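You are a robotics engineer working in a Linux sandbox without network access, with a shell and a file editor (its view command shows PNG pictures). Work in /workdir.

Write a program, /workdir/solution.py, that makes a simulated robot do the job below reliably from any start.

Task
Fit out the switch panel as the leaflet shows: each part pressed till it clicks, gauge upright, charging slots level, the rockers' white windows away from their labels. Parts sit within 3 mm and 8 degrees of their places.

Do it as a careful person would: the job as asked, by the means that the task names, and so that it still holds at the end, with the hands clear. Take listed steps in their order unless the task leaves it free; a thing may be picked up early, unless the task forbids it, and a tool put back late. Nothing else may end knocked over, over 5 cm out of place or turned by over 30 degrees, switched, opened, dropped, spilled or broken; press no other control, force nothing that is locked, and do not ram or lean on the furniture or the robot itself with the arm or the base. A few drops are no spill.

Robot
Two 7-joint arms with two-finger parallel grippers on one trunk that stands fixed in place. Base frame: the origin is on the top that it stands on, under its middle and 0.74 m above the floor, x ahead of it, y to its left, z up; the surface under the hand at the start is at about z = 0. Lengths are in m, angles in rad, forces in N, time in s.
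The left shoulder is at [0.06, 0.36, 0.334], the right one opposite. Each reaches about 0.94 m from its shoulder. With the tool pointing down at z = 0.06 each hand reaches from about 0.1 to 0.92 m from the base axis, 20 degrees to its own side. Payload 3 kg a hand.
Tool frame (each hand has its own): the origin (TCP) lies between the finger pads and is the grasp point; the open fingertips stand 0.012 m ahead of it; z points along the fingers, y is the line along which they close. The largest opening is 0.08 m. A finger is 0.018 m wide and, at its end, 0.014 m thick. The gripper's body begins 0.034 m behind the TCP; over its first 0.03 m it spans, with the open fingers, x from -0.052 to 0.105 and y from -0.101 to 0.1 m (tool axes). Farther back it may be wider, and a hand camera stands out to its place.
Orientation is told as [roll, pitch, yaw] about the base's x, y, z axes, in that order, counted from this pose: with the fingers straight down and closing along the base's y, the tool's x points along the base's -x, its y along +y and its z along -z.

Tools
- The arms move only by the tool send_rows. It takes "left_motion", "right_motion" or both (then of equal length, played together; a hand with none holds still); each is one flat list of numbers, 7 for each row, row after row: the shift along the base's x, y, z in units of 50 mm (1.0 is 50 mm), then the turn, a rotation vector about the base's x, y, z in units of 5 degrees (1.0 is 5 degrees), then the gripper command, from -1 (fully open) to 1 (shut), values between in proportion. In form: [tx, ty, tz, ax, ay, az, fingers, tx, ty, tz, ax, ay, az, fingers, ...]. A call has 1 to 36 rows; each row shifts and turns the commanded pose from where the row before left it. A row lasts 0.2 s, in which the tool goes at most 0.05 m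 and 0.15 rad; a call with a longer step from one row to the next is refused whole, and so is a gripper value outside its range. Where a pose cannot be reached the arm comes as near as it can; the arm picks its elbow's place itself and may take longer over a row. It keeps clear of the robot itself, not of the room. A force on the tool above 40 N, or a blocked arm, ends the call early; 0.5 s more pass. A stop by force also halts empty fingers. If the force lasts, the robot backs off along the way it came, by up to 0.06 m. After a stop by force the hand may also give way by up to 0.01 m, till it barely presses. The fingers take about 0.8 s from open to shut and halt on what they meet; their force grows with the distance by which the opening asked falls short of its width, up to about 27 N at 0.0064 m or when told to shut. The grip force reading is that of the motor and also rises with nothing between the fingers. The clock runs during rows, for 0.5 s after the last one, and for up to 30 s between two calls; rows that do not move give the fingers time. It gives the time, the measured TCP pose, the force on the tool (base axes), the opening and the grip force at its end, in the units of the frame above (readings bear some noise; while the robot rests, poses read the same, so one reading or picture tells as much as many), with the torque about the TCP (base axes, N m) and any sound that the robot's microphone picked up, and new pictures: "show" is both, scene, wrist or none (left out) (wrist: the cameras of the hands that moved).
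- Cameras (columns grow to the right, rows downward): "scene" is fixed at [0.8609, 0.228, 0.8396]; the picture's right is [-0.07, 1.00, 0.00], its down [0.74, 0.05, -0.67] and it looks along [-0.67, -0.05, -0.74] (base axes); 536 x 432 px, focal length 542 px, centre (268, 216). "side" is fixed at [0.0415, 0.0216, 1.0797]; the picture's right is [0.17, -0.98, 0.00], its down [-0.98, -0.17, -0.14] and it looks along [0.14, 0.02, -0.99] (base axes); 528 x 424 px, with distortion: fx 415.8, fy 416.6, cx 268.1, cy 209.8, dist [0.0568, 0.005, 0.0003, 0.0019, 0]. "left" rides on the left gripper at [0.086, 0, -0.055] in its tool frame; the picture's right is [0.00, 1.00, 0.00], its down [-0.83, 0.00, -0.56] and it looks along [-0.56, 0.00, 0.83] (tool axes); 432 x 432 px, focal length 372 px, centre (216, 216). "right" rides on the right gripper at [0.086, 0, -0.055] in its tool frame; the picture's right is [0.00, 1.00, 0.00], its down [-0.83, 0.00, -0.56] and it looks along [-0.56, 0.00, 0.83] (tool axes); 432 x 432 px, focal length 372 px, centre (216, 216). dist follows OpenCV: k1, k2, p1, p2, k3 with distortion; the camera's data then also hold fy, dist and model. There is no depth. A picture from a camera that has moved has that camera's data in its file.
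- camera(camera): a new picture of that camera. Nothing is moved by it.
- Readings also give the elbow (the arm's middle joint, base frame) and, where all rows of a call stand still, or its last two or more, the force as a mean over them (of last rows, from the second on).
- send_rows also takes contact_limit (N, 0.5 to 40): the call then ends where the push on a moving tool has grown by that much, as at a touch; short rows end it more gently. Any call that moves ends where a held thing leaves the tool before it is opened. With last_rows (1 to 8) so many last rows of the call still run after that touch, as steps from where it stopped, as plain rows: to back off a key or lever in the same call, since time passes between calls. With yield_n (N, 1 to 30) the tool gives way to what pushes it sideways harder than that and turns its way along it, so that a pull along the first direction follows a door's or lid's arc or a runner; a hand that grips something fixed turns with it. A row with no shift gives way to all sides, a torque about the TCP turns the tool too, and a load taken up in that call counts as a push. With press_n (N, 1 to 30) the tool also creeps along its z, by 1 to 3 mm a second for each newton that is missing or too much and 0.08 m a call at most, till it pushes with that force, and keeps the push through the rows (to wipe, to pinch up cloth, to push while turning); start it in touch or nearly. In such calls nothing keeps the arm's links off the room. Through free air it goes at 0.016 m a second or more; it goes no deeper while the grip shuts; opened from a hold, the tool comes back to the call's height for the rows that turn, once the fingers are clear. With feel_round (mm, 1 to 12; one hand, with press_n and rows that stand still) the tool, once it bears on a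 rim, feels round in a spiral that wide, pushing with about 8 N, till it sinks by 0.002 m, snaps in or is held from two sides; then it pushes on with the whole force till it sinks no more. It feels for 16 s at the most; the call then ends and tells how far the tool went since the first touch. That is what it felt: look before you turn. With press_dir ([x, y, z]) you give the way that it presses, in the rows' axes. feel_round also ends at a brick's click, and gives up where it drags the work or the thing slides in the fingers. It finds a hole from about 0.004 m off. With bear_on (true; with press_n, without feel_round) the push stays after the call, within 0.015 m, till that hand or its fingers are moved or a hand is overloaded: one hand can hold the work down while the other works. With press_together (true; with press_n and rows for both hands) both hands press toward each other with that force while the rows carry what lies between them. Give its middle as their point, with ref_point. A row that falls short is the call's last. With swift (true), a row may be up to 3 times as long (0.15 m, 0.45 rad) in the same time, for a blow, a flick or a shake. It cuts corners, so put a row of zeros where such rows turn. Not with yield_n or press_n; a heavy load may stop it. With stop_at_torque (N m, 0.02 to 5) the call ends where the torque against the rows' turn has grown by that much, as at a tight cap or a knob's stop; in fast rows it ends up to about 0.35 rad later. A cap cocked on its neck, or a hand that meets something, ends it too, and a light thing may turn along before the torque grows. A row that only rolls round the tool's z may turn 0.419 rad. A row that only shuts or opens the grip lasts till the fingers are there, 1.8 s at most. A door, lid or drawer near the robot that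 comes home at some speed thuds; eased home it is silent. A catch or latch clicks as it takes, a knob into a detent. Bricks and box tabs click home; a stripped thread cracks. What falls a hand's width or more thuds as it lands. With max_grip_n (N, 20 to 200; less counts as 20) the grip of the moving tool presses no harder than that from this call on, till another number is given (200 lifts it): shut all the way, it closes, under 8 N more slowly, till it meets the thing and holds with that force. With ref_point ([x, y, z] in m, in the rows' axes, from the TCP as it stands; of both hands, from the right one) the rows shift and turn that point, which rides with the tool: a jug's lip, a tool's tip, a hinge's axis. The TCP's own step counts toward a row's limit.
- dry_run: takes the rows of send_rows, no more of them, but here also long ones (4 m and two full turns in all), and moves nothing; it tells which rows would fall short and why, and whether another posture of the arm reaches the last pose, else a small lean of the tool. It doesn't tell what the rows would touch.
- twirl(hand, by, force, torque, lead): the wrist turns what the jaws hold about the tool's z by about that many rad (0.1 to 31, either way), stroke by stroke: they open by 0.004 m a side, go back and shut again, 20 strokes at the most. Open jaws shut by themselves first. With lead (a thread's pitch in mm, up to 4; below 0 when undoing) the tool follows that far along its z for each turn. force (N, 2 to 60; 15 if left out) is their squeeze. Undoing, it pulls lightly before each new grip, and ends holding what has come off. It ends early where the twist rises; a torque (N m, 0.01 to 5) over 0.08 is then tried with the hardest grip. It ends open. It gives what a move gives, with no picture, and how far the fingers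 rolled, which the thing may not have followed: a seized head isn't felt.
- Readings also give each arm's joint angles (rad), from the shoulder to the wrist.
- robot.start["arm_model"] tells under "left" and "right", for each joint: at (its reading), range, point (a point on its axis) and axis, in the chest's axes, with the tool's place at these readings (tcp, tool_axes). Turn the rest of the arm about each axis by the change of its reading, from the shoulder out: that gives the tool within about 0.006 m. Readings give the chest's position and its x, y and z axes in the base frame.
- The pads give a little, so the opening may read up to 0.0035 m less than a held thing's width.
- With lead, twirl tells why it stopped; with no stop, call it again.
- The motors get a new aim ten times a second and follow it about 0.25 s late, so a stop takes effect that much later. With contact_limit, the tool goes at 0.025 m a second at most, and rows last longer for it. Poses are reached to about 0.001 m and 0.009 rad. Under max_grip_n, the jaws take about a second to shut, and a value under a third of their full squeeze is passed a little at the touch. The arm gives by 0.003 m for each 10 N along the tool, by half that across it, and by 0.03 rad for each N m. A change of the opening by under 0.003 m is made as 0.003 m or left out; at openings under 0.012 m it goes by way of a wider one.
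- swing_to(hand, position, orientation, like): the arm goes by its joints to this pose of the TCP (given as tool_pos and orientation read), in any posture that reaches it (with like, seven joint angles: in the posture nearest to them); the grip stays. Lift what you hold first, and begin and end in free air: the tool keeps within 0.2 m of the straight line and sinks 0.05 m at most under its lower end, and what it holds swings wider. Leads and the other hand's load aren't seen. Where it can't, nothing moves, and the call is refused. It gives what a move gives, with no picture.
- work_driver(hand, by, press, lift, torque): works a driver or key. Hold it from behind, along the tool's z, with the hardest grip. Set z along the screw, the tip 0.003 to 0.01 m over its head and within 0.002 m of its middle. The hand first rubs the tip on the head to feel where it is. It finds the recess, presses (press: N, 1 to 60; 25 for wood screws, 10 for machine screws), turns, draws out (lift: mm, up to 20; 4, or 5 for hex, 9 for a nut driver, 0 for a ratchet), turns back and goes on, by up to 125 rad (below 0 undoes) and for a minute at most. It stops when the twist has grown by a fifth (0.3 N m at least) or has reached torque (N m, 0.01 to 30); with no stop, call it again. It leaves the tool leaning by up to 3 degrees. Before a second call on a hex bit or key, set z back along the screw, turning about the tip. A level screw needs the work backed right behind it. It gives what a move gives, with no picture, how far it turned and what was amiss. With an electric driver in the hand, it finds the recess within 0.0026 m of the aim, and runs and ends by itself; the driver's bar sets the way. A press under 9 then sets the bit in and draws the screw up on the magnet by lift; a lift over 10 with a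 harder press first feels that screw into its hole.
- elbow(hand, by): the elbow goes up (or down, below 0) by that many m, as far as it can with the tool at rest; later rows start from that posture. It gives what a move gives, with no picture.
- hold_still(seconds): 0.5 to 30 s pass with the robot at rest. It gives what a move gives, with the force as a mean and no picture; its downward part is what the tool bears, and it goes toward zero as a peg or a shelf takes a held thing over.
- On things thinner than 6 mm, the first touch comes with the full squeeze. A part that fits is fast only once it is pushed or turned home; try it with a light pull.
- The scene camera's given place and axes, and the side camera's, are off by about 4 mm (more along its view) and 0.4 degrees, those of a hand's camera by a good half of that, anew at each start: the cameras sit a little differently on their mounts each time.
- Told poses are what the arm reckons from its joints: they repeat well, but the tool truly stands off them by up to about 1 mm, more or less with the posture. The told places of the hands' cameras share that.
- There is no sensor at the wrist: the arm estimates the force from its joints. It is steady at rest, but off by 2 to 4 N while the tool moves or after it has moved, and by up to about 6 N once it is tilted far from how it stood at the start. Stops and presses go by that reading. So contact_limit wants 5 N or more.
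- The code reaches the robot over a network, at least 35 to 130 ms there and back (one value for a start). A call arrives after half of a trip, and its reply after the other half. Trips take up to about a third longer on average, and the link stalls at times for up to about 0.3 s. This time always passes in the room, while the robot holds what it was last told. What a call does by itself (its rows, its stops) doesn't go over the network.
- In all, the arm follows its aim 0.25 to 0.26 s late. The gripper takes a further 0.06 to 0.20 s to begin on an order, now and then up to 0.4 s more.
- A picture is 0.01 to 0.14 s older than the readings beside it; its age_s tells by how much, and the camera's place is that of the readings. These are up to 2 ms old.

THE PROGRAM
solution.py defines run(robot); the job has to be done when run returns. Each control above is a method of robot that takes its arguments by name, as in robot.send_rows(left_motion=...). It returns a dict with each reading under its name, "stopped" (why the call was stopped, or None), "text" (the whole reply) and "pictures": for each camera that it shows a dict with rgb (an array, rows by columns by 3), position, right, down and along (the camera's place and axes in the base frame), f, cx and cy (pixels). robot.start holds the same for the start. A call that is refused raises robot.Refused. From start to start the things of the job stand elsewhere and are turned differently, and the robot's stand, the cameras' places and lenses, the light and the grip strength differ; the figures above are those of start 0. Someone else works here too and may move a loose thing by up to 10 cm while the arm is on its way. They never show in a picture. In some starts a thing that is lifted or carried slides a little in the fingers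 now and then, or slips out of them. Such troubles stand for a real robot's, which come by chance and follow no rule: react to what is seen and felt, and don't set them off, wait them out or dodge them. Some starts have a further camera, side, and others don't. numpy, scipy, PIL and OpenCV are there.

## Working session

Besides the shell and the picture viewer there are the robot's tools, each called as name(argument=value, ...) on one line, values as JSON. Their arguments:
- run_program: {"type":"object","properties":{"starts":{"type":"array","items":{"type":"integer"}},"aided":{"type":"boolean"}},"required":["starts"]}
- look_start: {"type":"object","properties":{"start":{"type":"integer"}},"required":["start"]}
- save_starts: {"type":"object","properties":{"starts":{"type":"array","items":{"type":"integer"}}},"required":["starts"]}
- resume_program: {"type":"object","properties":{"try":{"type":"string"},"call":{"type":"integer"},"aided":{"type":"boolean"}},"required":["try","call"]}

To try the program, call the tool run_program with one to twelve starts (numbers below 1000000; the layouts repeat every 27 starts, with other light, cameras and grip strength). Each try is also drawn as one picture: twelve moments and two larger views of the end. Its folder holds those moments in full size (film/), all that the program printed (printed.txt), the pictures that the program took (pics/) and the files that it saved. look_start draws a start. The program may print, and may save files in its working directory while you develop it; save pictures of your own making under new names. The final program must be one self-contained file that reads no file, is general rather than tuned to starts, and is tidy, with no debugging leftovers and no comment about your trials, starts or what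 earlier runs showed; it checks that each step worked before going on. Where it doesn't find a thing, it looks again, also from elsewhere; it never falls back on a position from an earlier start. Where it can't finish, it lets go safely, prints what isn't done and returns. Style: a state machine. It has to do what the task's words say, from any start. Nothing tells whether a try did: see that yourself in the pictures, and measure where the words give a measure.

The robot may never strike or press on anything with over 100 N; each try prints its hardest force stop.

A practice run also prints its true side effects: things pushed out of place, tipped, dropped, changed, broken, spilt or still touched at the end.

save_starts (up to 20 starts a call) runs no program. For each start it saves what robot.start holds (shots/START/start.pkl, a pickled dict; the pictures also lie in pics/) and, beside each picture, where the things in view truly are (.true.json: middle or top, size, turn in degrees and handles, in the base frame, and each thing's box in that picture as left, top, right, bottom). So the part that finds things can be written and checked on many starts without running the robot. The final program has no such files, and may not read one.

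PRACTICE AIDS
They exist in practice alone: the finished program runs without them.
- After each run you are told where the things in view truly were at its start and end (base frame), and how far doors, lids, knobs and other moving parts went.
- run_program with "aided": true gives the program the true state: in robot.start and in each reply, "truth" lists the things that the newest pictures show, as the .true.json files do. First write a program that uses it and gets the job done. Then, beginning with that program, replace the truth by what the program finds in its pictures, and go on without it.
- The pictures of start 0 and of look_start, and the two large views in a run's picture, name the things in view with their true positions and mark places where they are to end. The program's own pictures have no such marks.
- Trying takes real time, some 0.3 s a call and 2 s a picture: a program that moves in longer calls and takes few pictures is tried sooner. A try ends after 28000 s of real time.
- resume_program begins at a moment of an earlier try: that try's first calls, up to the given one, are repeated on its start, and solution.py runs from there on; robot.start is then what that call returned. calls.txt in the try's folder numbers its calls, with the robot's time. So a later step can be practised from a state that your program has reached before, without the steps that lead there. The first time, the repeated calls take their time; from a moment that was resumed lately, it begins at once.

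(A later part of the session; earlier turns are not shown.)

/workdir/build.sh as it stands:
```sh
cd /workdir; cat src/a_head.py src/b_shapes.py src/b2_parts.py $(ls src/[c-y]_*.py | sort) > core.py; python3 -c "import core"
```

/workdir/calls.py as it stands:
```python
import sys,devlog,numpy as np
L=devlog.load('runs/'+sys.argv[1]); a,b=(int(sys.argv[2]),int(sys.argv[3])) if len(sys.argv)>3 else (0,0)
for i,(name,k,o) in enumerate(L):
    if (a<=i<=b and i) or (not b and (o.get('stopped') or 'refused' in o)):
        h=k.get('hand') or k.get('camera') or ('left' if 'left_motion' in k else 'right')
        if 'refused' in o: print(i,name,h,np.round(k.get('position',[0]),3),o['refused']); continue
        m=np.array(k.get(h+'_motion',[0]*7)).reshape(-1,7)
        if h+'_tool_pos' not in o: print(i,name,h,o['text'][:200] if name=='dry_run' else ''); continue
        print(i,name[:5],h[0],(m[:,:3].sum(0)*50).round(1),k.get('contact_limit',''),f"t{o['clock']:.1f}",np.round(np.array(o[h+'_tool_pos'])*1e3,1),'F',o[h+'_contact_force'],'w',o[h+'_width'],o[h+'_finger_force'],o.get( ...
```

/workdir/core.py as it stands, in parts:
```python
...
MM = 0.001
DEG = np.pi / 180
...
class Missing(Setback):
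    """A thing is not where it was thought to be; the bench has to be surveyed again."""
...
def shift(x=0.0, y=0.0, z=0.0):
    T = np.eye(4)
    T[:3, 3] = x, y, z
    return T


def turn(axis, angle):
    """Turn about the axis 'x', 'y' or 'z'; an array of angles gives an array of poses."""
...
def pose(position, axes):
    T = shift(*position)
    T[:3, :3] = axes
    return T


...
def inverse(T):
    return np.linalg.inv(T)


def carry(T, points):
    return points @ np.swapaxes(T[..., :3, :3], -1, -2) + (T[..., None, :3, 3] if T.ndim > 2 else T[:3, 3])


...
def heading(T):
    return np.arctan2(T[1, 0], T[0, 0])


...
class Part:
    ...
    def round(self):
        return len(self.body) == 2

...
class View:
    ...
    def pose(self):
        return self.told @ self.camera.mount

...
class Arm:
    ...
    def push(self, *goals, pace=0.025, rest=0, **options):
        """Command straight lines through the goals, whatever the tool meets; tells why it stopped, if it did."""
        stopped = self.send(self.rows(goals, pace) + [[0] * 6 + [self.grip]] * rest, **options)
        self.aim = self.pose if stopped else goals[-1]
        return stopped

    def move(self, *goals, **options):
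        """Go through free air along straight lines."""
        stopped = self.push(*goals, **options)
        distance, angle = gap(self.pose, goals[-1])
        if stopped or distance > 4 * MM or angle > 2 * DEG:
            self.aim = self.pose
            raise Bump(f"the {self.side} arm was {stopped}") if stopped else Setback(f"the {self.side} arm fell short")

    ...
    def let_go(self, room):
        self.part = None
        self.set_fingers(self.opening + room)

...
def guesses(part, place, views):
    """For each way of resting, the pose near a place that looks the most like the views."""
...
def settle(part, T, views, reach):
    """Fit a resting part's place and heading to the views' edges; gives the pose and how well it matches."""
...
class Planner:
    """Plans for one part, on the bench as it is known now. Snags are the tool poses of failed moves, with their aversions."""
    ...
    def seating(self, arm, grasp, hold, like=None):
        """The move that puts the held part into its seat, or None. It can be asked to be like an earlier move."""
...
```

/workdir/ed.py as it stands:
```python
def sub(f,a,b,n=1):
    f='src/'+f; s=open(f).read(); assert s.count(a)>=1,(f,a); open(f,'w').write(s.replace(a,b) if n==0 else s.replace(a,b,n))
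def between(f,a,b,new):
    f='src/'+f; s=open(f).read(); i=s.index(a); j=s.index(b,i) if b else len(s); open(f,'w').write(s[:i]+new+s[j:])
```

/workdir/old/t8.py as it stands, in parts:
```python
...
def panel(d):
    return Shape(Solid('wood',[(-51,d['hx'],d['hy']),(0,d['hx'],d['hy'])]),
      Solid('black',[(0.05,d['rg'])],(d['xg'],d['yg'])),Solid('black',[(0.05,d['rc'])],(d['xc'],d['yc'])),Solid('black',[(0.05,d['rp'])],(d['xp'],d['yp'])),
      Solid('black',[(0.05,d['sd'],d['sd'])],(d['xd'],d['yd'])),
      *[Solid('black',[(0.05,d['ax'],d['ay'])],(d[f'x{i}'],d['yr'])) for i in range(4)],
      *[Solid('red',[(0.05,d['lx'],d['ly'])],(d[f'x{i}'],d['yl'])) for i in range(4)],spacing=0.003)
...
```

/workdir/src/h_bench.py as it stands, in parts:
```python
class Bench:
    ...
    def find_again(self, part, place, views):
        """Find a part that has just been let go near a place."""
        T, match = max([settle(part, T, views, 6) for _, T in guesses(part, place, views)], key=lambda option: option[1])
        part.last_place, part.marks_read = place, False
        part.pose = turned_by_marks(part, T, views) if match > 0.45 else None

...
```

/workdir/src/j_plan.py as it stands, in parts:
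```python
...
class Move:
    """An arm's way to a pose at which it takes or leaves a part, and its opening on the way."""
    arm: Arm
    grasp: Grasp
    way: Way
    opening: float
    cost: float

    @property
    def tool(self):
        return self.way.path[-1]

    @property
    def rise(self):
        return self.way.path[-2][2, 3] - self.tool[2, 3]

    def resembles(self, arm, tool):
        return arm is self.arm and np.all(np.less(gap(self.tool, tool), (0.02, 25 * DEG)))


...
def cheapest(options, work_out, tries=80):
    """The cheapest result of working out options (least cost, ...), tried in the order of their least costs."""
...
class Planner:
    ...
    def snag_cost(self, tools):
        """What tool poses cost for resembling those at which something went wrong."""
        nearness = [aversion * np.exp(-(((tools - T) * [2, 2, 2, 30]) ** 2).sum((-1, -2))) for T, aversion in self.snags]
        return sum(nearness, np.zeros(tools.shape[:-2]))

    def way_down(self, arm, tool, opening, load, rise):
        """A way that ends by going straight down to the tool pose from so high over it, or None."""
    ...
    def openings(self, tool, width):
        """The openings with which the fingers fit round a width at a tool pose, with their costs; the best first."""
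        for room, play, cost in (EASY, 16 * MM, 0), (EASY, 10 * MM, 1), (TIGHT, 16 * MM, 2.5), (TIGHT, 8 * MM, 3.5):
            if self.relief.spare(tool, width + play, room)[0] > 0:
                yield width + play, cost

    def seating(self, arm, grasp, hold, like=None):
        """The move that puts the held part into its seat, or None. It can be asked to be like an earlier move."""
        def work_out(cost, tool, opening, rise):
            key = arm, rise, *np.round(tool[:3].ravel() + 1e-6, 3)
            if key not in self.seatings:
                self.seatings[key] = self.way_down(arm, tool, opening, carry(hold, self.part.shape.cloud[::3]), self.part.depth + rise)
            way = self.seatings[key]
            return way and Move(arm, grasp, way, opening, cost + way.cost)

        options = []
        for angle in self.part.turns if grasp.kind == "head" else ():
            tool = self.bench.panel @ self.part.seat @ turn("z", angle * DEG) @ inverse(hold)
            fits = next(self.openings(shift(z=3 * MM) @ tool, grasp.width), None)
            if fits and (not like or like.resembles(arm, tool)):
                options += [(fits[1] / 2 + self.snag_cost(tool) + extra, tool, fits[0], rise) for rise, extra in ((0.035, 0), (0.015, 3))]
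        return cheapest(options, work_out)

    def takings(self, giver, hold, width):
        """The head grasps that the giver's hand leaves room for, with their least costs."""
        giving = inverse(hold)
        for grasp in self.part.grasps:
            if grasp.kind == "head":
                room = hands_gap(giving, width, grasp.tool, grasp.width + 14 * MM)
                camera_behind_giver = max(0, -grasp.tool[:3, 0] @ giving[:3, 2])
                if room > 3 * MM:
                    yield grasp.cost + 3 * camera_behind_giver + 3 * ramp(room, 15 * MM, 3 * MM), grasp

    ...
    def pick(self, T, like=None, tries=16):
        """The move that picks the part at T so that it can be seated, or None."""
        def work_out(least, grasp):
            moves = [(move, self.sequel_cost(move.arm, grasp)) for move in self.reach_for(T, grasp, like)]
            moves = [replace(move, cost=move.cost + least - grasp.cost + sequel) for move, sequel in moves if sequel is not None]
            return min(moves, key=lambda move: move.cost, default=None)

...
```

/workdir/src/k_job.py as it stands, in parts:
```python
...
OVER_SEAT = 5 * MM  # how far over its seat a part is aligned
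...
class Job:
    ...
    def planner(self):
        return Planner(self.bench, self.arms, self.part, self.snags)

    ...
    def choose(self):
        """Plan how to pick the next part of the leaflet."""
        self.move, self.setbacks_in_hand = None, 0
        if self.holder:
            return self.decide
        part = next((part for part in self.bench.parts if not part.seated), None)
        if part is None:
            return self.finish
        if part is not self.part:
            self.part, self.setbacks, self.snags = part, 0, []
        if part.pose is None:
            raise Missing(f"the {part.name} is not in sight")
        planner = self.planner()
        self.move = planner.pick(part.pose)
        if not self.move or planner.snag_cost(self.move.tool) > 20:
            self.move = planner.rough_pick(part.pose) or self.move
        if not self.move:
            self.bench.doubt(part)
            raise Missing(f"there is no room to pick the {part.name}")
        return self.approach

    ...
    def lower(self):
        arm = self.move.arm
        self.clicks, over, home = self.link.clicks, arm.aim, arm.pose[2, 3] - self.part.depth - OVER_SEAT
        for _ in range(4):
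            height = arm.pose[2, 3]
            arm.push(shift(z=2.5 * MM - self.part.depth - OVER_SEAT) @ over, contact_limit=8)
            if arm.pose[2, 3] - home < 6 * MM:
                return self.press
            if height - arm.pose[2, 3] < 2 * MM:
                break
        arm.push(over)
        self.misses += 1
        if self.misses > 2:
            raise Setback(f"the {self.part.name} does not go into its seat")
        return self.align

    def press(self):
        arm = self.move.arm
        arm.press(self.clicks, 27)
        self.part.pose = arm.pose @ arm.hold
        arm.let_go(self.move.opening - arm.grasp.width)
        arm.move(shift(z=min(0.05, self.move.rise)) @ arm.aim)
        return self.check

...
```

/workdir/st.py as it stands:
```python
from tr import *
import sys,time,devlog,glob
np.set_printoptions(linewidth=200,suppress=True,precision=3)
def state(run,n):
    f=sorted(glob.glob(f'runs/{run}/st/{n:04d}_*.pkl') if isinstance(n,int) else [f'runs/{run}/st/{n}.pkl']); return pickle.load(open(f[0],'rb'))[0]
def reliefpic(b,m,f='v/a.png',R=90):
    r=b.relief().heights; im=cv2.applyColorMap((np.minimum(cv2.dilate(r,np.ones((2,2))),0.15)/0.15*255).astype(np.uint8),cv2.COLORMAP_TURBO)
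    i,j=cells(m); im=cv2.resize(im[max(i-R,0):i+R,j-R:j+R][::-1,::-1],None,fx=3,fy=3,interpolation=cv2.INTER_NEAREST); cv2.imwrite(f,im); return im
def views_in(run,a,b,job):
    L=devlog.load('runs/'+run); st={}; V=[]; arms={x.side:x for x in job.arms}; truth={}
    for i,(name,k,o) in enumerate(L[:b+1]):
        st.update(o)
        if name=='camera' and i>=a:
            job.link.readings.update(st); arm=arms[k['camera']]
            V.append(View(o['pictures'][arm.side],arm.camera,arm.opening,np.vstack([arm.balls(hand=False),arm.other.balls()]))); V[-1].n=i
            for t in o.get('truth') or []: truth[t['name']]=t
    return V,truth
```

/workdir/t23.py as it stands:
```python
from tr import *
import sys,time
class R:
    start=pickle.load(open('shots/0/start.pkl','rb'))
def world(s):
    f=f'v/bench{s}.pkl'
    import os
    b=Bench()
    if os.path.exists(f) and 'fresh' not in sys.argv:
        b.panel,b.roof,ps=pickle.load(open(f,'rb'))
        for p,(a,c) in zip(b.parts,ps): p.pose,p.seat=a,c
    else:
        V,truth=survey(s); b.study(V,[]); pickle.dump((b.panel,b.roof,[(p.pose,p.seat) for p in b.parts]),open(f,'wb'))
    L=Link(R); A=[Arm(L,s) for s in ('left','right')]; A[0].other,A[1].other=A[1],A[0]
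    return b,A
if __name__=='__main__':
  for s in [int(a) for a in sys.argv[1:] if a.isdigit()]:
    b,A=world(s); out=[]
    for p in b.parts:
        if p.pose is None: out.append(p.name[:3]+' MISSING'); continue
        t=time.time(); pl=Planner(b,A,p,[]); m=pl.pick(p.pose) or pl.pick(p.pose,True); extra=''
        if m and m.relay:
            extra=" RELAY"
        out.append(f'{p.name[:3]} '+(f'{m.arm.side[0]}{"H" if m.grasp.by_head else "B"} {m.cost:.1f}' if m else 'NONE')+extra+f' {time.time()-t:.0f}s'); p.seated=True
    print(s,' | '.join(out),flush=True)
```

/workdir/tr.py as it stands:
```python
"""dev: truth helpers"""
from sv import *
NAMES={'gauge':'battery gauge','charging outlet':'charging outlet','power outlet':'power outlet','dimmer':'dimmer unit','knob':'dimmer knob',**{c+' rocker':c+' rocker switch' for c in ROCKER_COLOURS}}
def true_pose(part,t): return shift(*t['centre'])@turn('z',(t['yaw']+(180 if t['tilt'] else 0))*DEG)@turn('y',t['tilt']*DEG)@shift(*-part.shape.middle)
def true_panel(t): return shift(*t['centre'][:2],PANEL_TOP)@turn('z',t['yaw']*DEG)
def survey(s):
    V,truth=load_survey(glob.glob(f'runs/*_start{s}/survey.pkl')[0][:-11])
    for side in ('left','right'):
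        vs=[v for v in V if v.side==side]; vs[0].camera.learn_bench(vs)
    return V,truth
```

```bash
cd /workdir; export OPENBLAS_NUM_THREADS=1; (python t48.py 0 > v/o0.txt 2>&1 &  python t48.py 1 > v/o1.txt 2>&1; wait); cat v/o0.txt v/o1.txt | tr '\n' ';'; cat > t65.py <<'E'
"""number of feasible seatings for each seat"""
from t23 import *
for s in [int(a) for a in sys.argv[1:] if a.isdigit()]:
    b,A=world(s); out=[]
    for p in b.parts:
        P=Planner(b,A,p,[]); n=[]
        G=[g for g in p.grasps if g.kind=='head']
        if p.round and not p.marks: G=G[:7]
        elif p.round: G=[g for i,g in enumerate(G) if (i//7)%3==0]
        for arm in A:
            c=[m.cost for m in (P.seating(arm,g,inverse(g.tool)) for g in G) if m]; n.append(f'{len(c)}'+(f'({min(c):.0f})' if c and min(c)>2 else ''))
        out.append(p.name[:3]+' '+'/'.join(n)); p.seated=True; p.pose=None
    print(s,b.panel[:2,3].round(2),round(heading(b.panel)/DEG),' '.join(out),flush=True)
E
(python t65.py $(seq 27 39) > v/o0.txt 2>&1 & python t65.py $(seq 40 51) 53 > v/o1.txt 2>&1; wait); cat v/o0.txt v/o1.txt
```

```text
27 20s [];29 22s [];31 23s [];33 23s [];35 23s [];37 23s [];39 24s [];41 24s [];43 25s [];45 28s [];47 24s [];49 22s [];51 26s [];28/478 11s [];31/370 20s [];38/211 25s [];38/307 21s [];28 21s [];30 22s [];32 23s [];34 23s [];36 23s [];38 23s [];40 28s [];42 24s [];44 25s [];46 27s [];48 24s [];50 23s [];53 31s [];31/95 22s [];38/64 25s [];38/261 21s [];
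Still running in the background as job /tmp/bash_jobs.1000/df962e5c4181 (pid 31261).
```

```bash
cd /workdir; cat /tmp/bash_jobs.1000/df962e5c4181/rc 2>/dev/null; pgrep -af "python t6" ; cat v/o0.txt v/o1.txt
```

```text
0
27 [0.35 0.15] 179 gau 10/10 cha 78/78 pow 7/7 dim 28/28 kno 7/7 red 14/18 gre 28/28 blu 23/23 yel 0/0
28 [ 0.26 -0.11] -20 gau 75/76 cha 70/70 pow 7/7 dim 28/28 kno 7/7 red 18/18 gre 28/26 blu 27/18 yel 13/10
29 [ 0.28 -0.09] -90 gau 78/78 cha 78/78 pow 7/7 dim 28/28 kno 7/7 red 18/14 gre 28/27 blu 27/27 yel 13/13
30 [ 0.28 -0.32] -90 gau 75/58 cha 78/48 pow 6/4 dim 12/24 kno 4/6 red 1(5)/0 gre 7/1(3) blu 15/2(2) yel 13/3
31 [0.28 0.17] -88 gau 52/70 cha 78/78 pow 7/7 dim 28/28 kno 7/7 red 17/18 gre 24/28 blu 9/25 yel 1/13
32 [ 0.29 -0.13] 0 gau 77/76 cha 78/78 pow 7/7 dim 24/24 kno 7/7 red 18/18 gre 28/28 blu 27/22 yel 9/5
33 [ 0.27 -0.01] -90 gau 78/78 cha 78/78 pow 7/7 dim 28/28 kno 7/7 red 18/18 gre 28/28 blu 27/27 yel 14/14
34 [ 0.23 -0.04] 10 gau 25/24 cha 66/66 pow 7/7 dim 28/28 kno 7/7 red 18/18 gre 26/26 blu 17/17 yel 8/6
35 [0.28 0.13] -178 gau 78/78 cha 78/78 pow 7/7 dim 24/24 kno 7/7 red 6/14 gre 20/28 blu 27/27 yel 13/13
36 [ 0.27 -0.01] -90 gau 78/78 cha 78/78 pow 7/7 dim 28/28 kno 7/7 red 18/18 gre 28/28 blu 27/27 yel 13/13
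37 [ 0.29 -0.17] -80 gau 78/78 cha 78/78 pow 7/7 dim 28/28 kno 7/7 red 18/2 gre 26/15 blu 27/23 yel 13/13
38 [0.21 0.04] 177 gau 78/78 cha 78/78 pow 7/7 dim 12(2)/12(2) kno 7/7 red 14/18 gre 24/27 blu 27/27 yel 13/13
39 [ 0.26 -0.04] 87 gau 77/69 cha 76/78 pow 7/7 dim 28/28 kno 7/7 red 18/18 gre 28/28 blu 27/27 yel 13/13
40 [ 0.27 -0.02] -90 gau 78/78 cha 78/78 pow 7/7 dim 28/28 kno 7/7 red 18/18 gre 28/28 blu 27/27 yel 13/13
41 [ 0.27 -0.01] -90 gau 78/78 cha 78/78 pow 7/7 dim 28/28 kno 7/7 red 18/18 gre 28/28 blu 27/27 yel 14/14
42 [ 0.2  -0.02] 177 gau 78/78 cha 78/78 pow 7/7 dim 12/12 kno 7/7 red 4/4 gre 24/24 blu 27/27 yel 13/13
43 [ 0.28 -0.06] -90 gau 78/78 cha 78/78 pow 7/7 dim 28/28 kno 7/7 red 18/14 gre 28/28 blu 27/27 yel 13/13
44 [0.27 0.09] -90 gau 78/78 cha 78/78 pow 7/7 dim 28/28 kno 7/7 red 18/18 gre 27/27 blu 26/27 yel 9/13
45 [ 0.2  -0.03] 2 gau 11/11 cha 76/76 pow 7/7 dim 28/28 kno 7/7 red 18/18 gre 28/28 blu 18/16 yel 6/4(2)
46 [0.24 0.04] 12 gau 44/44 cha 78/78 pow 7/7 dim 28/28 kno 7/7 red 18/18 gre 28/28 blu 27/27 yel 6/6(3)
47 [ 0.35 -0.09] -1 gau 78/78 cha 78/78 pow 7/7 dim 24/24 kno 7/7 red 6/6 gre 28/28 blu 27/27 yel 13/13
48 [ 0.21 -0.02] -17 gau 25/27 cha 78/78 pow 7/7 dim 28/28 kno 7/7 red 18/18 gre 28/28 blu 15/15 yel 0/0
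49 [ 0.27 -0.11] -90 gau 78/78 cha 78/78 pow 7/7 dim 28/28 kno 7/7 red 18/6 gre 28/20 blu 27/27 yel 13/13
50 [0.27 0.08] -90 gau 78/78 cha 78/78 pow 7/7 dim 28/28 kno 7/7 red 18/18 gre 28/28 blu 27/27 yel 9/13
51 [ 0.24 -0.03] -173 gau 78/78 cha 78/78 pow 7/7 dim 24/24 kno 7/7 red 10/10 gre 26/26 blu 26/26 yel 13/13
53 [ 0.17 -0.64] -4 gau 0/24 cha 0/54 pow 0/7 dim 0/24(3) kno 0/7 red 0/1(3) gre 0/14 blu 0/26 yel 0/12
```

```bash
cd /workdir; export OPENBLAS_NUM_THREADS=1; grep -h -c " tap " runs/0{16,19,22}*/trace.txt | tr '\n' ' '; echo; grep -h " tap " runs/*/trace.txt | head; sed -n '/^def fit/,/^def read_marks/p' src/g_find.py; for r in 022_start37 022_start41; do a=$(grep " lower \[yellow" runs/$r/trace.txt | tail -1 | cut -d' ' -f1); python calls.py $r $a $((a+9)) | cut -c1-120; done
```

```text
0 2 0 1 0 0 0 2 0 0 0 0 0 0 0 0 0 0 0 0 
193 t=320/365 tap [charging outlet]
257 t=405/458 tap [power outlet]
145 t=249/264 tap [gauge]
886 t=1418/1695 tap [green rocker]
902 t=1437/1717 tap [green rocker]
def fit(shape, T, sights, frame, sigmas):
    """Find a shape near the pose T in close sights (view, test for hidden points); gives its pose and how well it matches.

    The sigmas tell how far it may be off, as three shifts and three turns in the given frame.
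    """
    def moved(x):
        return frame @ nudge(x * sigmas) @ inverse(frame) @ T

    sigmas, views = np.array(sigmas), [view for view, _ in sights]
    draws = np.vstack([np.zeros(6), 1.2 * np.random.default_rng(0).normal(size=(2000, 6))])
    starts = []
    for draw in draws[:70]:
        offsets = (draws - draw)[:, :3] * sigmas[:3] @ frame[:3, :3].T
        nearing = abs(offsets @ unit(carry(T, shape.middle) - views[0].pose[:3, 3]))
        tried = np.argsort(nearing)[:600]  # a flat shift of the picture stands for these offsets
        paints, edges = np.mean([likeness(shape, moved(draw), view, offsets[tried]) for view in views], 0)
        scores = (0.5 + paints) * edges - 0.004 * ((draws[tried, :3] ** 2).sum(1) + draw[3:] @ draw[3:])
        starts.append((scores.max(), np.r_[draws[tried[scores.argmax()], :3], draw[3:]]))
    starts.sort(key=lambda start: -start[0])
    sightings = [Sighting(view, shape, lambda x, view=view: inverse(view.pose) @ moved(x), hidden) for view, hidden in sights]
    fits = []
    for start in [np.zeros(6)] + [x for _, x in starts[:7]]:
        x, shares = refine(sightings, np.ones(6), (6, 4, 3, 2, 2, 2), start)
        paints, edges = np.mean([likeness(shape, moved(x), view) for view in views], 0)[:, 0]
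        fits.append((shares.mean() + 0.5 * paints + 0.5 * edges - 0.004 * x @ x, moved(x), shares.mean()))
    return max(fits, key=lambda found: found[0])[1:]


def read_marks(part, sights):
1009 camera left 
1010 send_ l [  0.    0.  -29.2] 8 t1508.0 [244.8 -87.4  73.2] F [-0.4, -0.9, 2.0] w 0.0202 30.9  
1011 send_ l [ 0.   0.  -2.2]  t1508.8 [244.9 -87.7  72.4] F [-1.5, -0.1, 4.1] w 0.0202 30.7  
1012 send_ l [-0.2  0.1 -2.2]  t1509.6 [244.9 -87.6  72.2] F [-0.5, 0.2, 9.3] w 0.0202 30.8  
1013 send_ l [-0.   0.2 -2.2]  t1510.3 [244.9 -87.6  72.2] F [-1.2, 2.1, 14.5] w 0.0202 31.1  
1014 send_ l [-0.1  0.5 -2.2]  t1511.1 [244.9 -87.7  72.1] F [-2.1, 4.0, 19.5] w 0.0202 31.1  
1015 send_ l [-0.3  0.7 -2.2]  t1511.9 [244.7 -87.2  70.7] F [-2.3, 2.1, 20.9] w 0.0202 31.1 snap 
1016 send_ l [ 1.1 -1.3  9. ]  t1512.7 [244.7 -87.2  70.7] F [-1.5, -0.9, 2.1] w 0.0202 30.7  
1017 send_ l [0. 0. 0.]  t1513.8 [244.7 -87.1  71.1] F [-1.1, 0.1, 1.7] w 0.0363 0.1  
1018 send_ l [ 0.  0. 50.]  t1514.8 [245.  -87.2 120.7] F [-1.1, 0.2, 1.5] w 0.0363 0.1  
664 camera right 
665 send_ r [  0.    0.  -29.2] 8 t938.6 [241.3  71.   72.7] F [0.9, 0.6, 0.0] w 0.02 36.0  
666 send_ r [ 0.   0.  -2.2]  t939.4 [241.6  70.9  70.6] F [-0.3, 0.6, 1.4] w 0.02 35.8  
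667 send_ r [-0.2  0.  -2.2]  t940.1 [241.6  71.   70.2] F [1.3, -1.2, 4.9] w 0.02 36.0  
668 send_ r [ 0.1 -0.3 -2.2]  t940.9 [241.4  71.   70. ] F [0.5, -3.4, 10.8] w 0.02 36.0  
669 send_ r [-0.1 -0.6 -2.2]  t941.7 [241.4  70.9  69.9] F [-0.5, -3.0, 15.4] w 0.02 35.8  
670 send_ r [-0.2 -0.5 -2.2]  t942.5 [241.7  70.7  68.8] F [-0.1, -3.9, 18.3] w 0.02 35.7 snap 
671 send_ r [1.6 1.1 7.3]  t943.2 [241.7  70.7  68.8] F [-1.0, -0.1, 2.3] w 0.02 36.0  
672 send_ r [0. 0. 0.]  t944.4 [241.7  70.7  68.7] F [-0.9, 0.0, 1.5] w 0.0363 0.0  
673 send_ r [ 0.  0. 50.]  t945.3 [241.8  70.3 119.3] F [0.0, 0.2, -0.4] w 0.0363 0.1  
```

```bash
cd /workdir; export OPENBLAS_NUM_THREADS=1; python - <<'E'
from ed import *
sub('j_plan.py','''    opening: float
    cost: float

    @property
    def tool(self):''','''    opening: float
    cost: float
    short: float = 0  # how far short of its seat the part has to be let go, for lack of room

    @property
    def tool(self):''')
between('j_plan.py','        def work_out(cost, tool, opening, rise):','        return cheapest(options, work_out)','''        def work_out(cost, tool, opening, short, rise):
            key = arm, rise, *np.round(tool[:3].ravel() + 1e-6, 3)
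            if key not in self.seatings:
                self.seatings[key] = self.way_down(arm, tool, opening, carry(hold, self.part.shape.cloud[::3]), self.part.depth + rise)
            way = self.seatings[key]
            return way and Move(arm, grasp, way, opening, cost + way.cost, short)

        options = []
        for angle in self.part.turns if grasp.kind == "head" else ():
            tool = self.bench.panel @ self.part.seat @ turn("z", angle * DEG) @ inverse(hold)
            for short in (0, 8 * MM) if not like or like.resembles(arm, tool) else ():
                fits = next(self.openings(shift(z=max(3 * MM, short)) @ tool, grasp.width), None)
                if fits:
                    cost = fits[1] / 2 + self.snag_cost(tool) + short / MM
                    options += [(cost, tool, fits[0], short, 0.035), (cost + 3, tool, fits[0], short, 0.015)]
                    break
''')
sub('j_plan.py','''    def takings(self''','''    def can_seat(self):
        return any(self.seating(arm, grasp, inverse(grasp.tool)) for grasp in self.part.grasps for arm in self.arms)

    def takings(self''')
sub('k_job.py','''        planner = self.planner()
        self.move = planner.pick(part.pose)
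''','''        planner = self.planner()
        if not planner.can_seat():
            part.last_place = (self.bench.panel @ part.seat)[:3, 3]
            raise Missing(f"there is no room at the {part.name}'s seat")
        self.move = planner.pick(part.pose)
''')
sub('k_job.py','''            arm.push(shift(z=2.5 * MM - self.part.depth - OVER_SEAT) @ over, contact_limit=8)
            if arm.pose[2, 3] - home < 6 * MM:
''','''            arm.push(shift(z=max(2.5 * MM, self.move.short) - self.part.depth - OVER_SEAT) @ over, contact_limit=8)
            if arm.pose[2, 3] - home < max(2.5 * MM, self.move.short) + 3.5 * MM:
''')
sub('k_job.py','''        arm.press(self.clicks, 27)
        self.part.pose = arm.pose @ arm.hold
        arm.let_go(self.move.opening - arm.grasp.width)
        arm.move(shift(z=min(0.05, self.move.rise)) @ arm.aim)
''','''        if not self.move.short:
            arm.press(self.clicks, 27)
        self.part.pose = shift(z=-self.move.short) @ arm.pose @ arm.hold
        arm.let_go(self.move.opening - arm.grasp.width)
        arm.move(shift(z=min(0.05, self.move.rise) - self.move.short) @ arm.aim)
''')
E
sh build.sh; (python t65.py 27 30 > v/o0.txt 2>&1 & python t65.py 48 53 46 > v/o1.txt 2>&1; wait); cat v/o0.txt v/o1.txt
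```

```text
27 [0.35 0.15] 179 gau 12/12 cha 84/84 pow 7/7 dim 28/28 kno 7/7 red 21/27 gre 28/28 blu 23/23 yel 2(8)/2(8)
30 [ 0.28 -0.32] -90 gau 78/62 cha 82/54 pow 6/6 dim 12/24 kno 4/6 red 1(5)/1(12) gre 7/1(3) blu 15/2(2) yel 27/4
48 [ 0.21 -0.02] -17 gau 38/41 cha 84/84 pow 7/7 dim 28/28 kno 7/7 red 27/27 gre 28/28 blu 20/20 yel 4(9)/4(9)
53 [ 0.17 -0.64] -4 gau 0/28 cha 0/66 pow 0/7 dim 0/24(3) kno 0/7 red 0/2(3) gre 0/16 blu 0/26 yel 0/26
46 [0.24 0.04] 12 gau 59/60 cha 84/84 pow 7/7 dim 28/28 kno 7/7 red 27/27 gre 28/28 blu 27/27 yel 18/18(3)
```

```bash
cd /workdir; export OPENBLAS_NUM_THREADS=1; sed -n '/^def guesses/,/^def fit/p' src/g_find.py; for r in 022_start29 022_start45 022_start53 022_start37 022_start41; do echo $r; grep -A3 " lay_down " runs/$r/trace.txt | grep -v fit | cut -c1-70 | tr '\n' '|' | sed 's/--/\n/g'; echo; done
```

```text
def guesses(part, place, views):
    """For each way of resting, the pose near a place that looks the most like the views."""
    offsets = MM * np.array(list(itertools.product(range(-21, 22, 3), range(-21, 22, 3), [0])))
    for rest in part.rests:
        options = []
        for angle in (0,) if part.round and abs(rest[2, 2]) > 0.99 else range(0, 360, 15):
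            T = shift(*place) @ turn("z", angle * DEG) @ rest
            scores = np.mean([np.prod(likeness(part.shape, T, view, offsets), 0) for view in views], 0)
            options.append((scores.max(), shift(*offsets[scores.argmax()]) @ T))
        yield max(options, key=lambda option: option[0])


def settle(part, T, views, reach):
    """Fit a resting part's place and heading to the views' edges; gives the pose and how well it matches."""
    if not views:
        return T, 0
    middle = carry(T, part.shape.middle)
    sightings = [Sighting(view, part.shape, lambda x, view=view: inverse(view.pose) @ slid(T, middle, x), view.blocks) for view in views]
    x, shares = refine(sightings, [4 * MM, 4 * MM, 0.25], reach * np.array([1, 1, 0.7, 0.5, 0.5]).clip(1.5 / reach))
    T = slid(T, middle, x)
    matches = np.sort(shares * [likeness(part.shape, T, view)[0][0] for view in views])
    return T, matches[len(matches) // 3:].mean() * has_its_colour(part, T, views)


def matches(part, places, views, panel):
    """Poses of the part at the likeliest of these places, with how well they match, the best first."""
    options = []
    for place in places:
        shown = views_of(place, views, panel, 4)
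        if shown:
            options += [(score, T, shown) for score, T in guesses(part, place, shown)]
    options.sort(key=lambda option: -option[0])
    return sorted([settle(part, T, shown, 4) for _, T, shown in options[:8]], key=lambda match: -match[1])


def fit(shape, T, sights, frame, sigmas):
022_start29
112 t=167/181 lay_down [gauge]|   !! no clear route for the left arm|114 t=171/185 recover [gauge]|114 t=171/185 decide [gauge]|114 t=171/185 lay_down [gauge]|   !! the left arm did not arrive: it fell short|123 t=185/198 recover [gauge]|124 t=187/198 choose [gauge]|
|265 t=394/380 lay_down [power outlet]|276 t=410/399 choose [power outlet]|276 t=410/405 approach [power outlet] right body 10.0|281 t=422/411 inspect [power outlet]|
|340 t=505/497 lay_down [dimmer]|352 t=519/512 choose [dimmer]|352 t=519/514 approach [dimmer] right body 13.1|360 t=535/524 inspect [dimmer]|
|379 t=563/554 lay_down [dimmer]|393 t=582/575 choose [dimmer]|393 t=582/577 approach [dimmer] left body 13.7|402 t=601/589 inspect [dimmer]|
|478 t=715/700 lay_down [knob]|491 t=731/716 choose [knob]|491 t=731/717 approach [knob] left head 1.2|497 t=742/723 inspect [knob]|
|636 t=952/889 lay_down [red rocker]|647 t=963/900 choose [red rocker]|647 t=963/903 approach [red rocker] right body 10.9|654 t=976/910 inspect [red rocker]|
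|784 t=1161/1091 lay_down [blue rocker]|797 t=1176/1105 choose [blue rocker]|   !! the blue rocker is not in sight|797 t=1176/1106 recover [blue rocker]|
|1048 t=1556/1408 lay_down [yellow rocker]|1059 t=1568/1422 choose [yellow rocker]|1059 t=1568/1423 approach [yellow rocker] left body 11.5|1069 t=1589/1437 inspect [yellow rocker]|
022_start45
154 t=246/263 lay_down [power outlet]|166 t=263/285 choose [power outlet]|166 t=263/295 approach [power outlet] right body 10.9|176 t=288/310 inspect [power outlet]|
|419 t=634/652 lay_down [knob]|432 t=648/665 choose [knob]|432 t=648/665 approach [knob] left head 0.5|438 t=655/669 inspect [knob]|
|479 t=715/730 lay_down [red rocker]|493 t=734/748 choose [red rocker]|493 t=734/749 approach [red rocker] right body 11.2|500 t=745/755 inspect [red rocker]|
|800 t=1176/1155 lay_down [yellow rocker]|812 t=1191/1171 choose [yellow rocker]|812 t=1191/1172 approach [yellow rocker] right body 19.4|819 t=1202/1179 inspect [yellow rocker]|
|847 t=1239/1216 lay_down [yellow rocker]|863 t=1261/1238 choose [yellow rocker]|863 t=1261/1238 approach [yellow rocker] left head 3.4|867 t=1265/1241 inspect [yellow rocker]|
|879 t=1281/1257 lay_down [yellow rocker]|   !! no clear route for the left arm|879 t=1281/1260 recover [yellow rocker]|879 t=1281/1260 decide [yellow rocker]|879 t=1281/1260 lay_down [yellow rocker]|891 t=1297/1277 choose [yellow rocker]|   !! the yellow rocker is not in sight|891 t=1297/1277 recover [yellow rocker]|
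022_start53
92 t=159/191 lay_down [gauge]|108 t=199/239 choose [gauge]|   !! the gauge is not in sight|108 t=199/239 recover [gauge]|
|371 t=594/630 lay_down [dimmer]|385 t=612/648 choose [dimmer]|385 t=612/650 approach [dimmer] left body 14.9|394 t=630/662 inspect [dimmer]|
|525 t=788/841 lay_down [red rocker]|536 t=804/860 choose [red rocker]|536 t=804/861 approach [red rocker] left body 15.2|541 t=812/866 inspect [red rocker]|
022_start37
281 t=442/423 lay_down [power outlet]|294 t=461/442 choose [power outlet]|294 t=461/454 approach [power outlet] right body 9.0|298 t=476/463 inspect [power outlet]|
|460 t=725/690 lay_down [dimmer]|472 t=740/707 choose [dimmer]|472 t=740/710 approach [dimmer] right body 12.2|479 t=753/718 inspect [dimmer]|
|693 t=1060/1006 lay_down [red rocker]|704 t=1071/1017 choose [red rocker]|704 t=1071/1018 approach [red rocker] right body 9.5|709 t=1079/1023 inspect [red rocker]|
|777 t=1171/1117 lay_down [green rocker]|791 t=1189/1137 choose [green rocker]|791 t=1189/1140 approach [green rocker] right body 9.2|800 t=1208/1152 inspect [green rocker]|
|858 t=1287/1230 lay_down [blue rocker]|870 t=1302/1245 choose [blue rocker]|870 t=1302/1247 approach [blue rocker] right body 10.6|878 t=1319/1258 inspect [blue rocker]|
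|948 t=1417/1357 lay_down [yellow rocker]|964 t=1438/1380 choose [yellow rocker]|964 t=1438/1382 approach [yellow rocker] right body 9.7|971 t=1452/1390 inspect [yellow rocker]|
022_start41
199 t=294/315 lay_down [dimmer]|215 t=317/338 choose [dimmer]|215 t=317/338 approach [dimmer] right body 15.6|225 t=335/349 inspect [dimmer]|
|240 t=355/364 lay_down [dimmer]|252 t=368/378 choose [dimmer]|252 t=368/380 approach [dimmer] right body 13.1|259 t=380/387 inspect [dimmer]|
|446 t=625/650 lay_down [green rocker]|459 t=639/663 choose [green rocker]|459 t=639/665 approach [green rocker] right body 10.4|463 t=646/669 inspect [green rocker]|
|528 t=735/757 lay_down [blue rocker]|542 t=754/774 choose [blue rocker]|542 t=754/779 approach [blue rocker] right body 11.1|547 t=765/784 inspect [blue rocker]|
|607 t=850/864 lay_down [yellow rocker]|618 t=864/879 choose [yellow rocker]|618 t=864/882 approach [yellow rocker] left body 9.2|627 t=883/893 inspect [yellow rocker]|
```

```bash
cd /workdir; export OPENBLAS_NUM_THREADS=1; cat > t66.py <<'E'
from st import *
rows=[]
for run,n in ('022_start29',797),('022_start45',891),('022_start53',108):
    job=state(run,f'{n:04d}_choose'); V,t=views_in(run,n-5,n,job); p=job.part; tt=t[NAMES[p.name]]
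    print(run,p.name,p.last_place,tt['centre'],tt['tilt'],tt['yaw'],len(V))
    for sc,T in guesses(p,p.last_place,V):
        T2,m=settle(p,T,V,6); print('   ',round(sc,2),round(m,2),carry(T2,p.shape.middle),round(np.arccos(T2[2,2].clip(-1,1))/DEG))
    rows.append(np.vstack([v.rgb[:,:,::-1] for v in V[-2:]]))
cv2.imwrite('v/a.png',np.hstack(rows))
E
python t66.py
```

```text
022_start29 blue rocker [0.34  0.161 0.   ] [0.343, 0.156, 0.012] 84 1.0 2
    0.08 0.0 [0.345 0.147 0.02 ] 0
    0.3 0.45 [0.343 0.156 0.012] 84
    0.13 0.27 [0.351 0.146 0.02 ] 180
    0.15 0.22 [0.347 0.142 0.021] 82
022_start45 yellow rocker [0.363 0.164 0.   ] [0.366, 0.163, 0.021] 0 29.0 2
    0.4 0.43 [0.364 0.163 0.02 ] 0
    0.08 0.12 [0.348 0.156 0.012] 84
    0.15 0.0 [0.364 0.164 0.02 ] 180
    0.15 0.23 [0.364 0.164 0.021] 82
022_start53 gauge [ 0.433 -0.077  0.   ] [0.433, -0.078, 0.02] 0 -31.0 2
    0.28 0.42 [ 0.432 -0.077  0.02 ] 0
    0.13 0.17 [ 0.425 -0.065  0.026] 82
    0.04 0.05 [ 0.429 -0.078  0.02 ] 180
```

View /workdir/v/a.png

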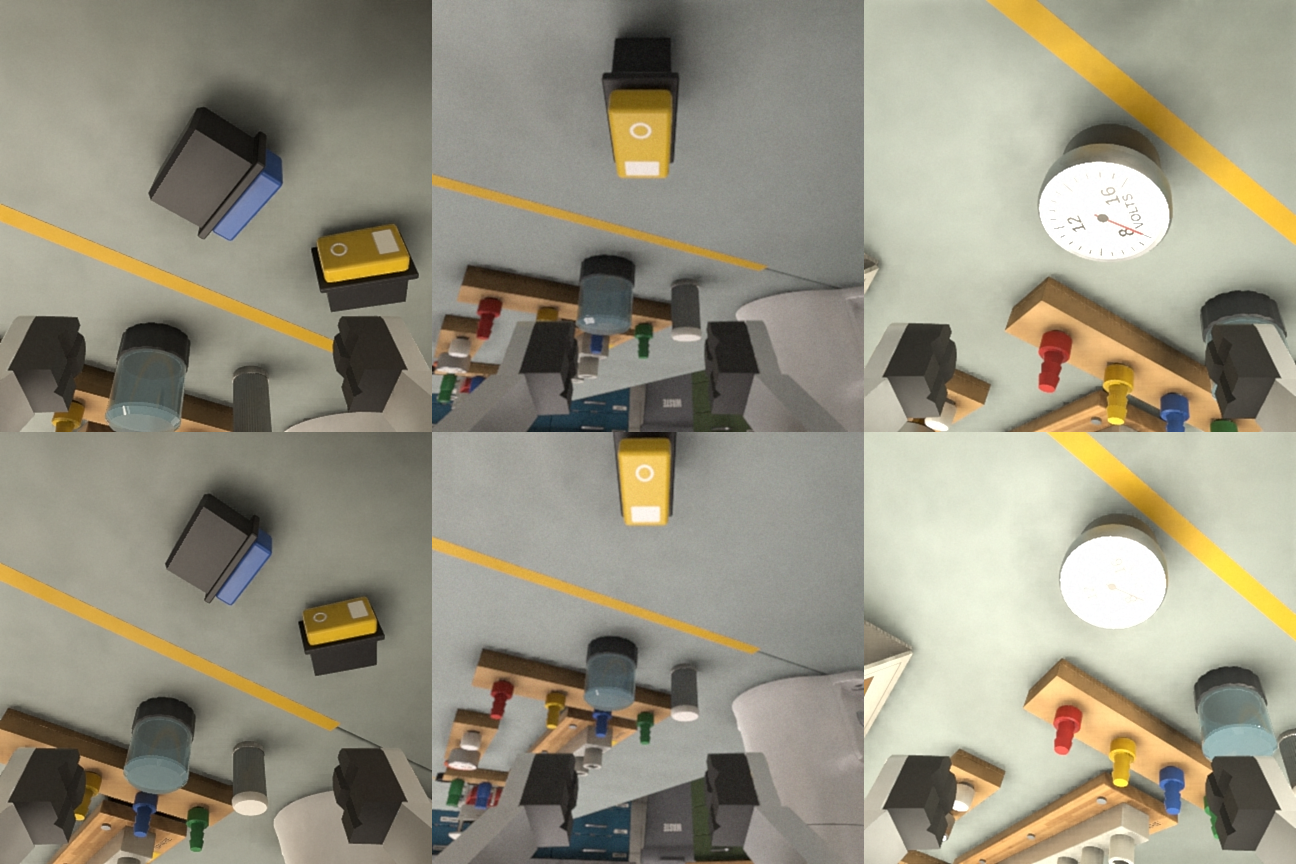

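```bash
cd /workdir; export OPENBLAS_NUM_THREADS=1; python - <<'E'
from ed import *
sub('h_bench.py','if match > 0.45 else None','if match > 0.33 else None')
E
sh build.sh; cat > dev_solution.py <<'E'
import sys
sys.path.insert(0,'/workdir')
import devrun
def run(robot):
    devrun.run(robot,stop=lambda job,name: job.setbacks>8 or job.link.readings['clock']>3000)
E
cp dev_solution.py solution.py; rm -rf runs/016*/st runs/019*/st runs/02[01]*/st
```

```text
(no output)
```

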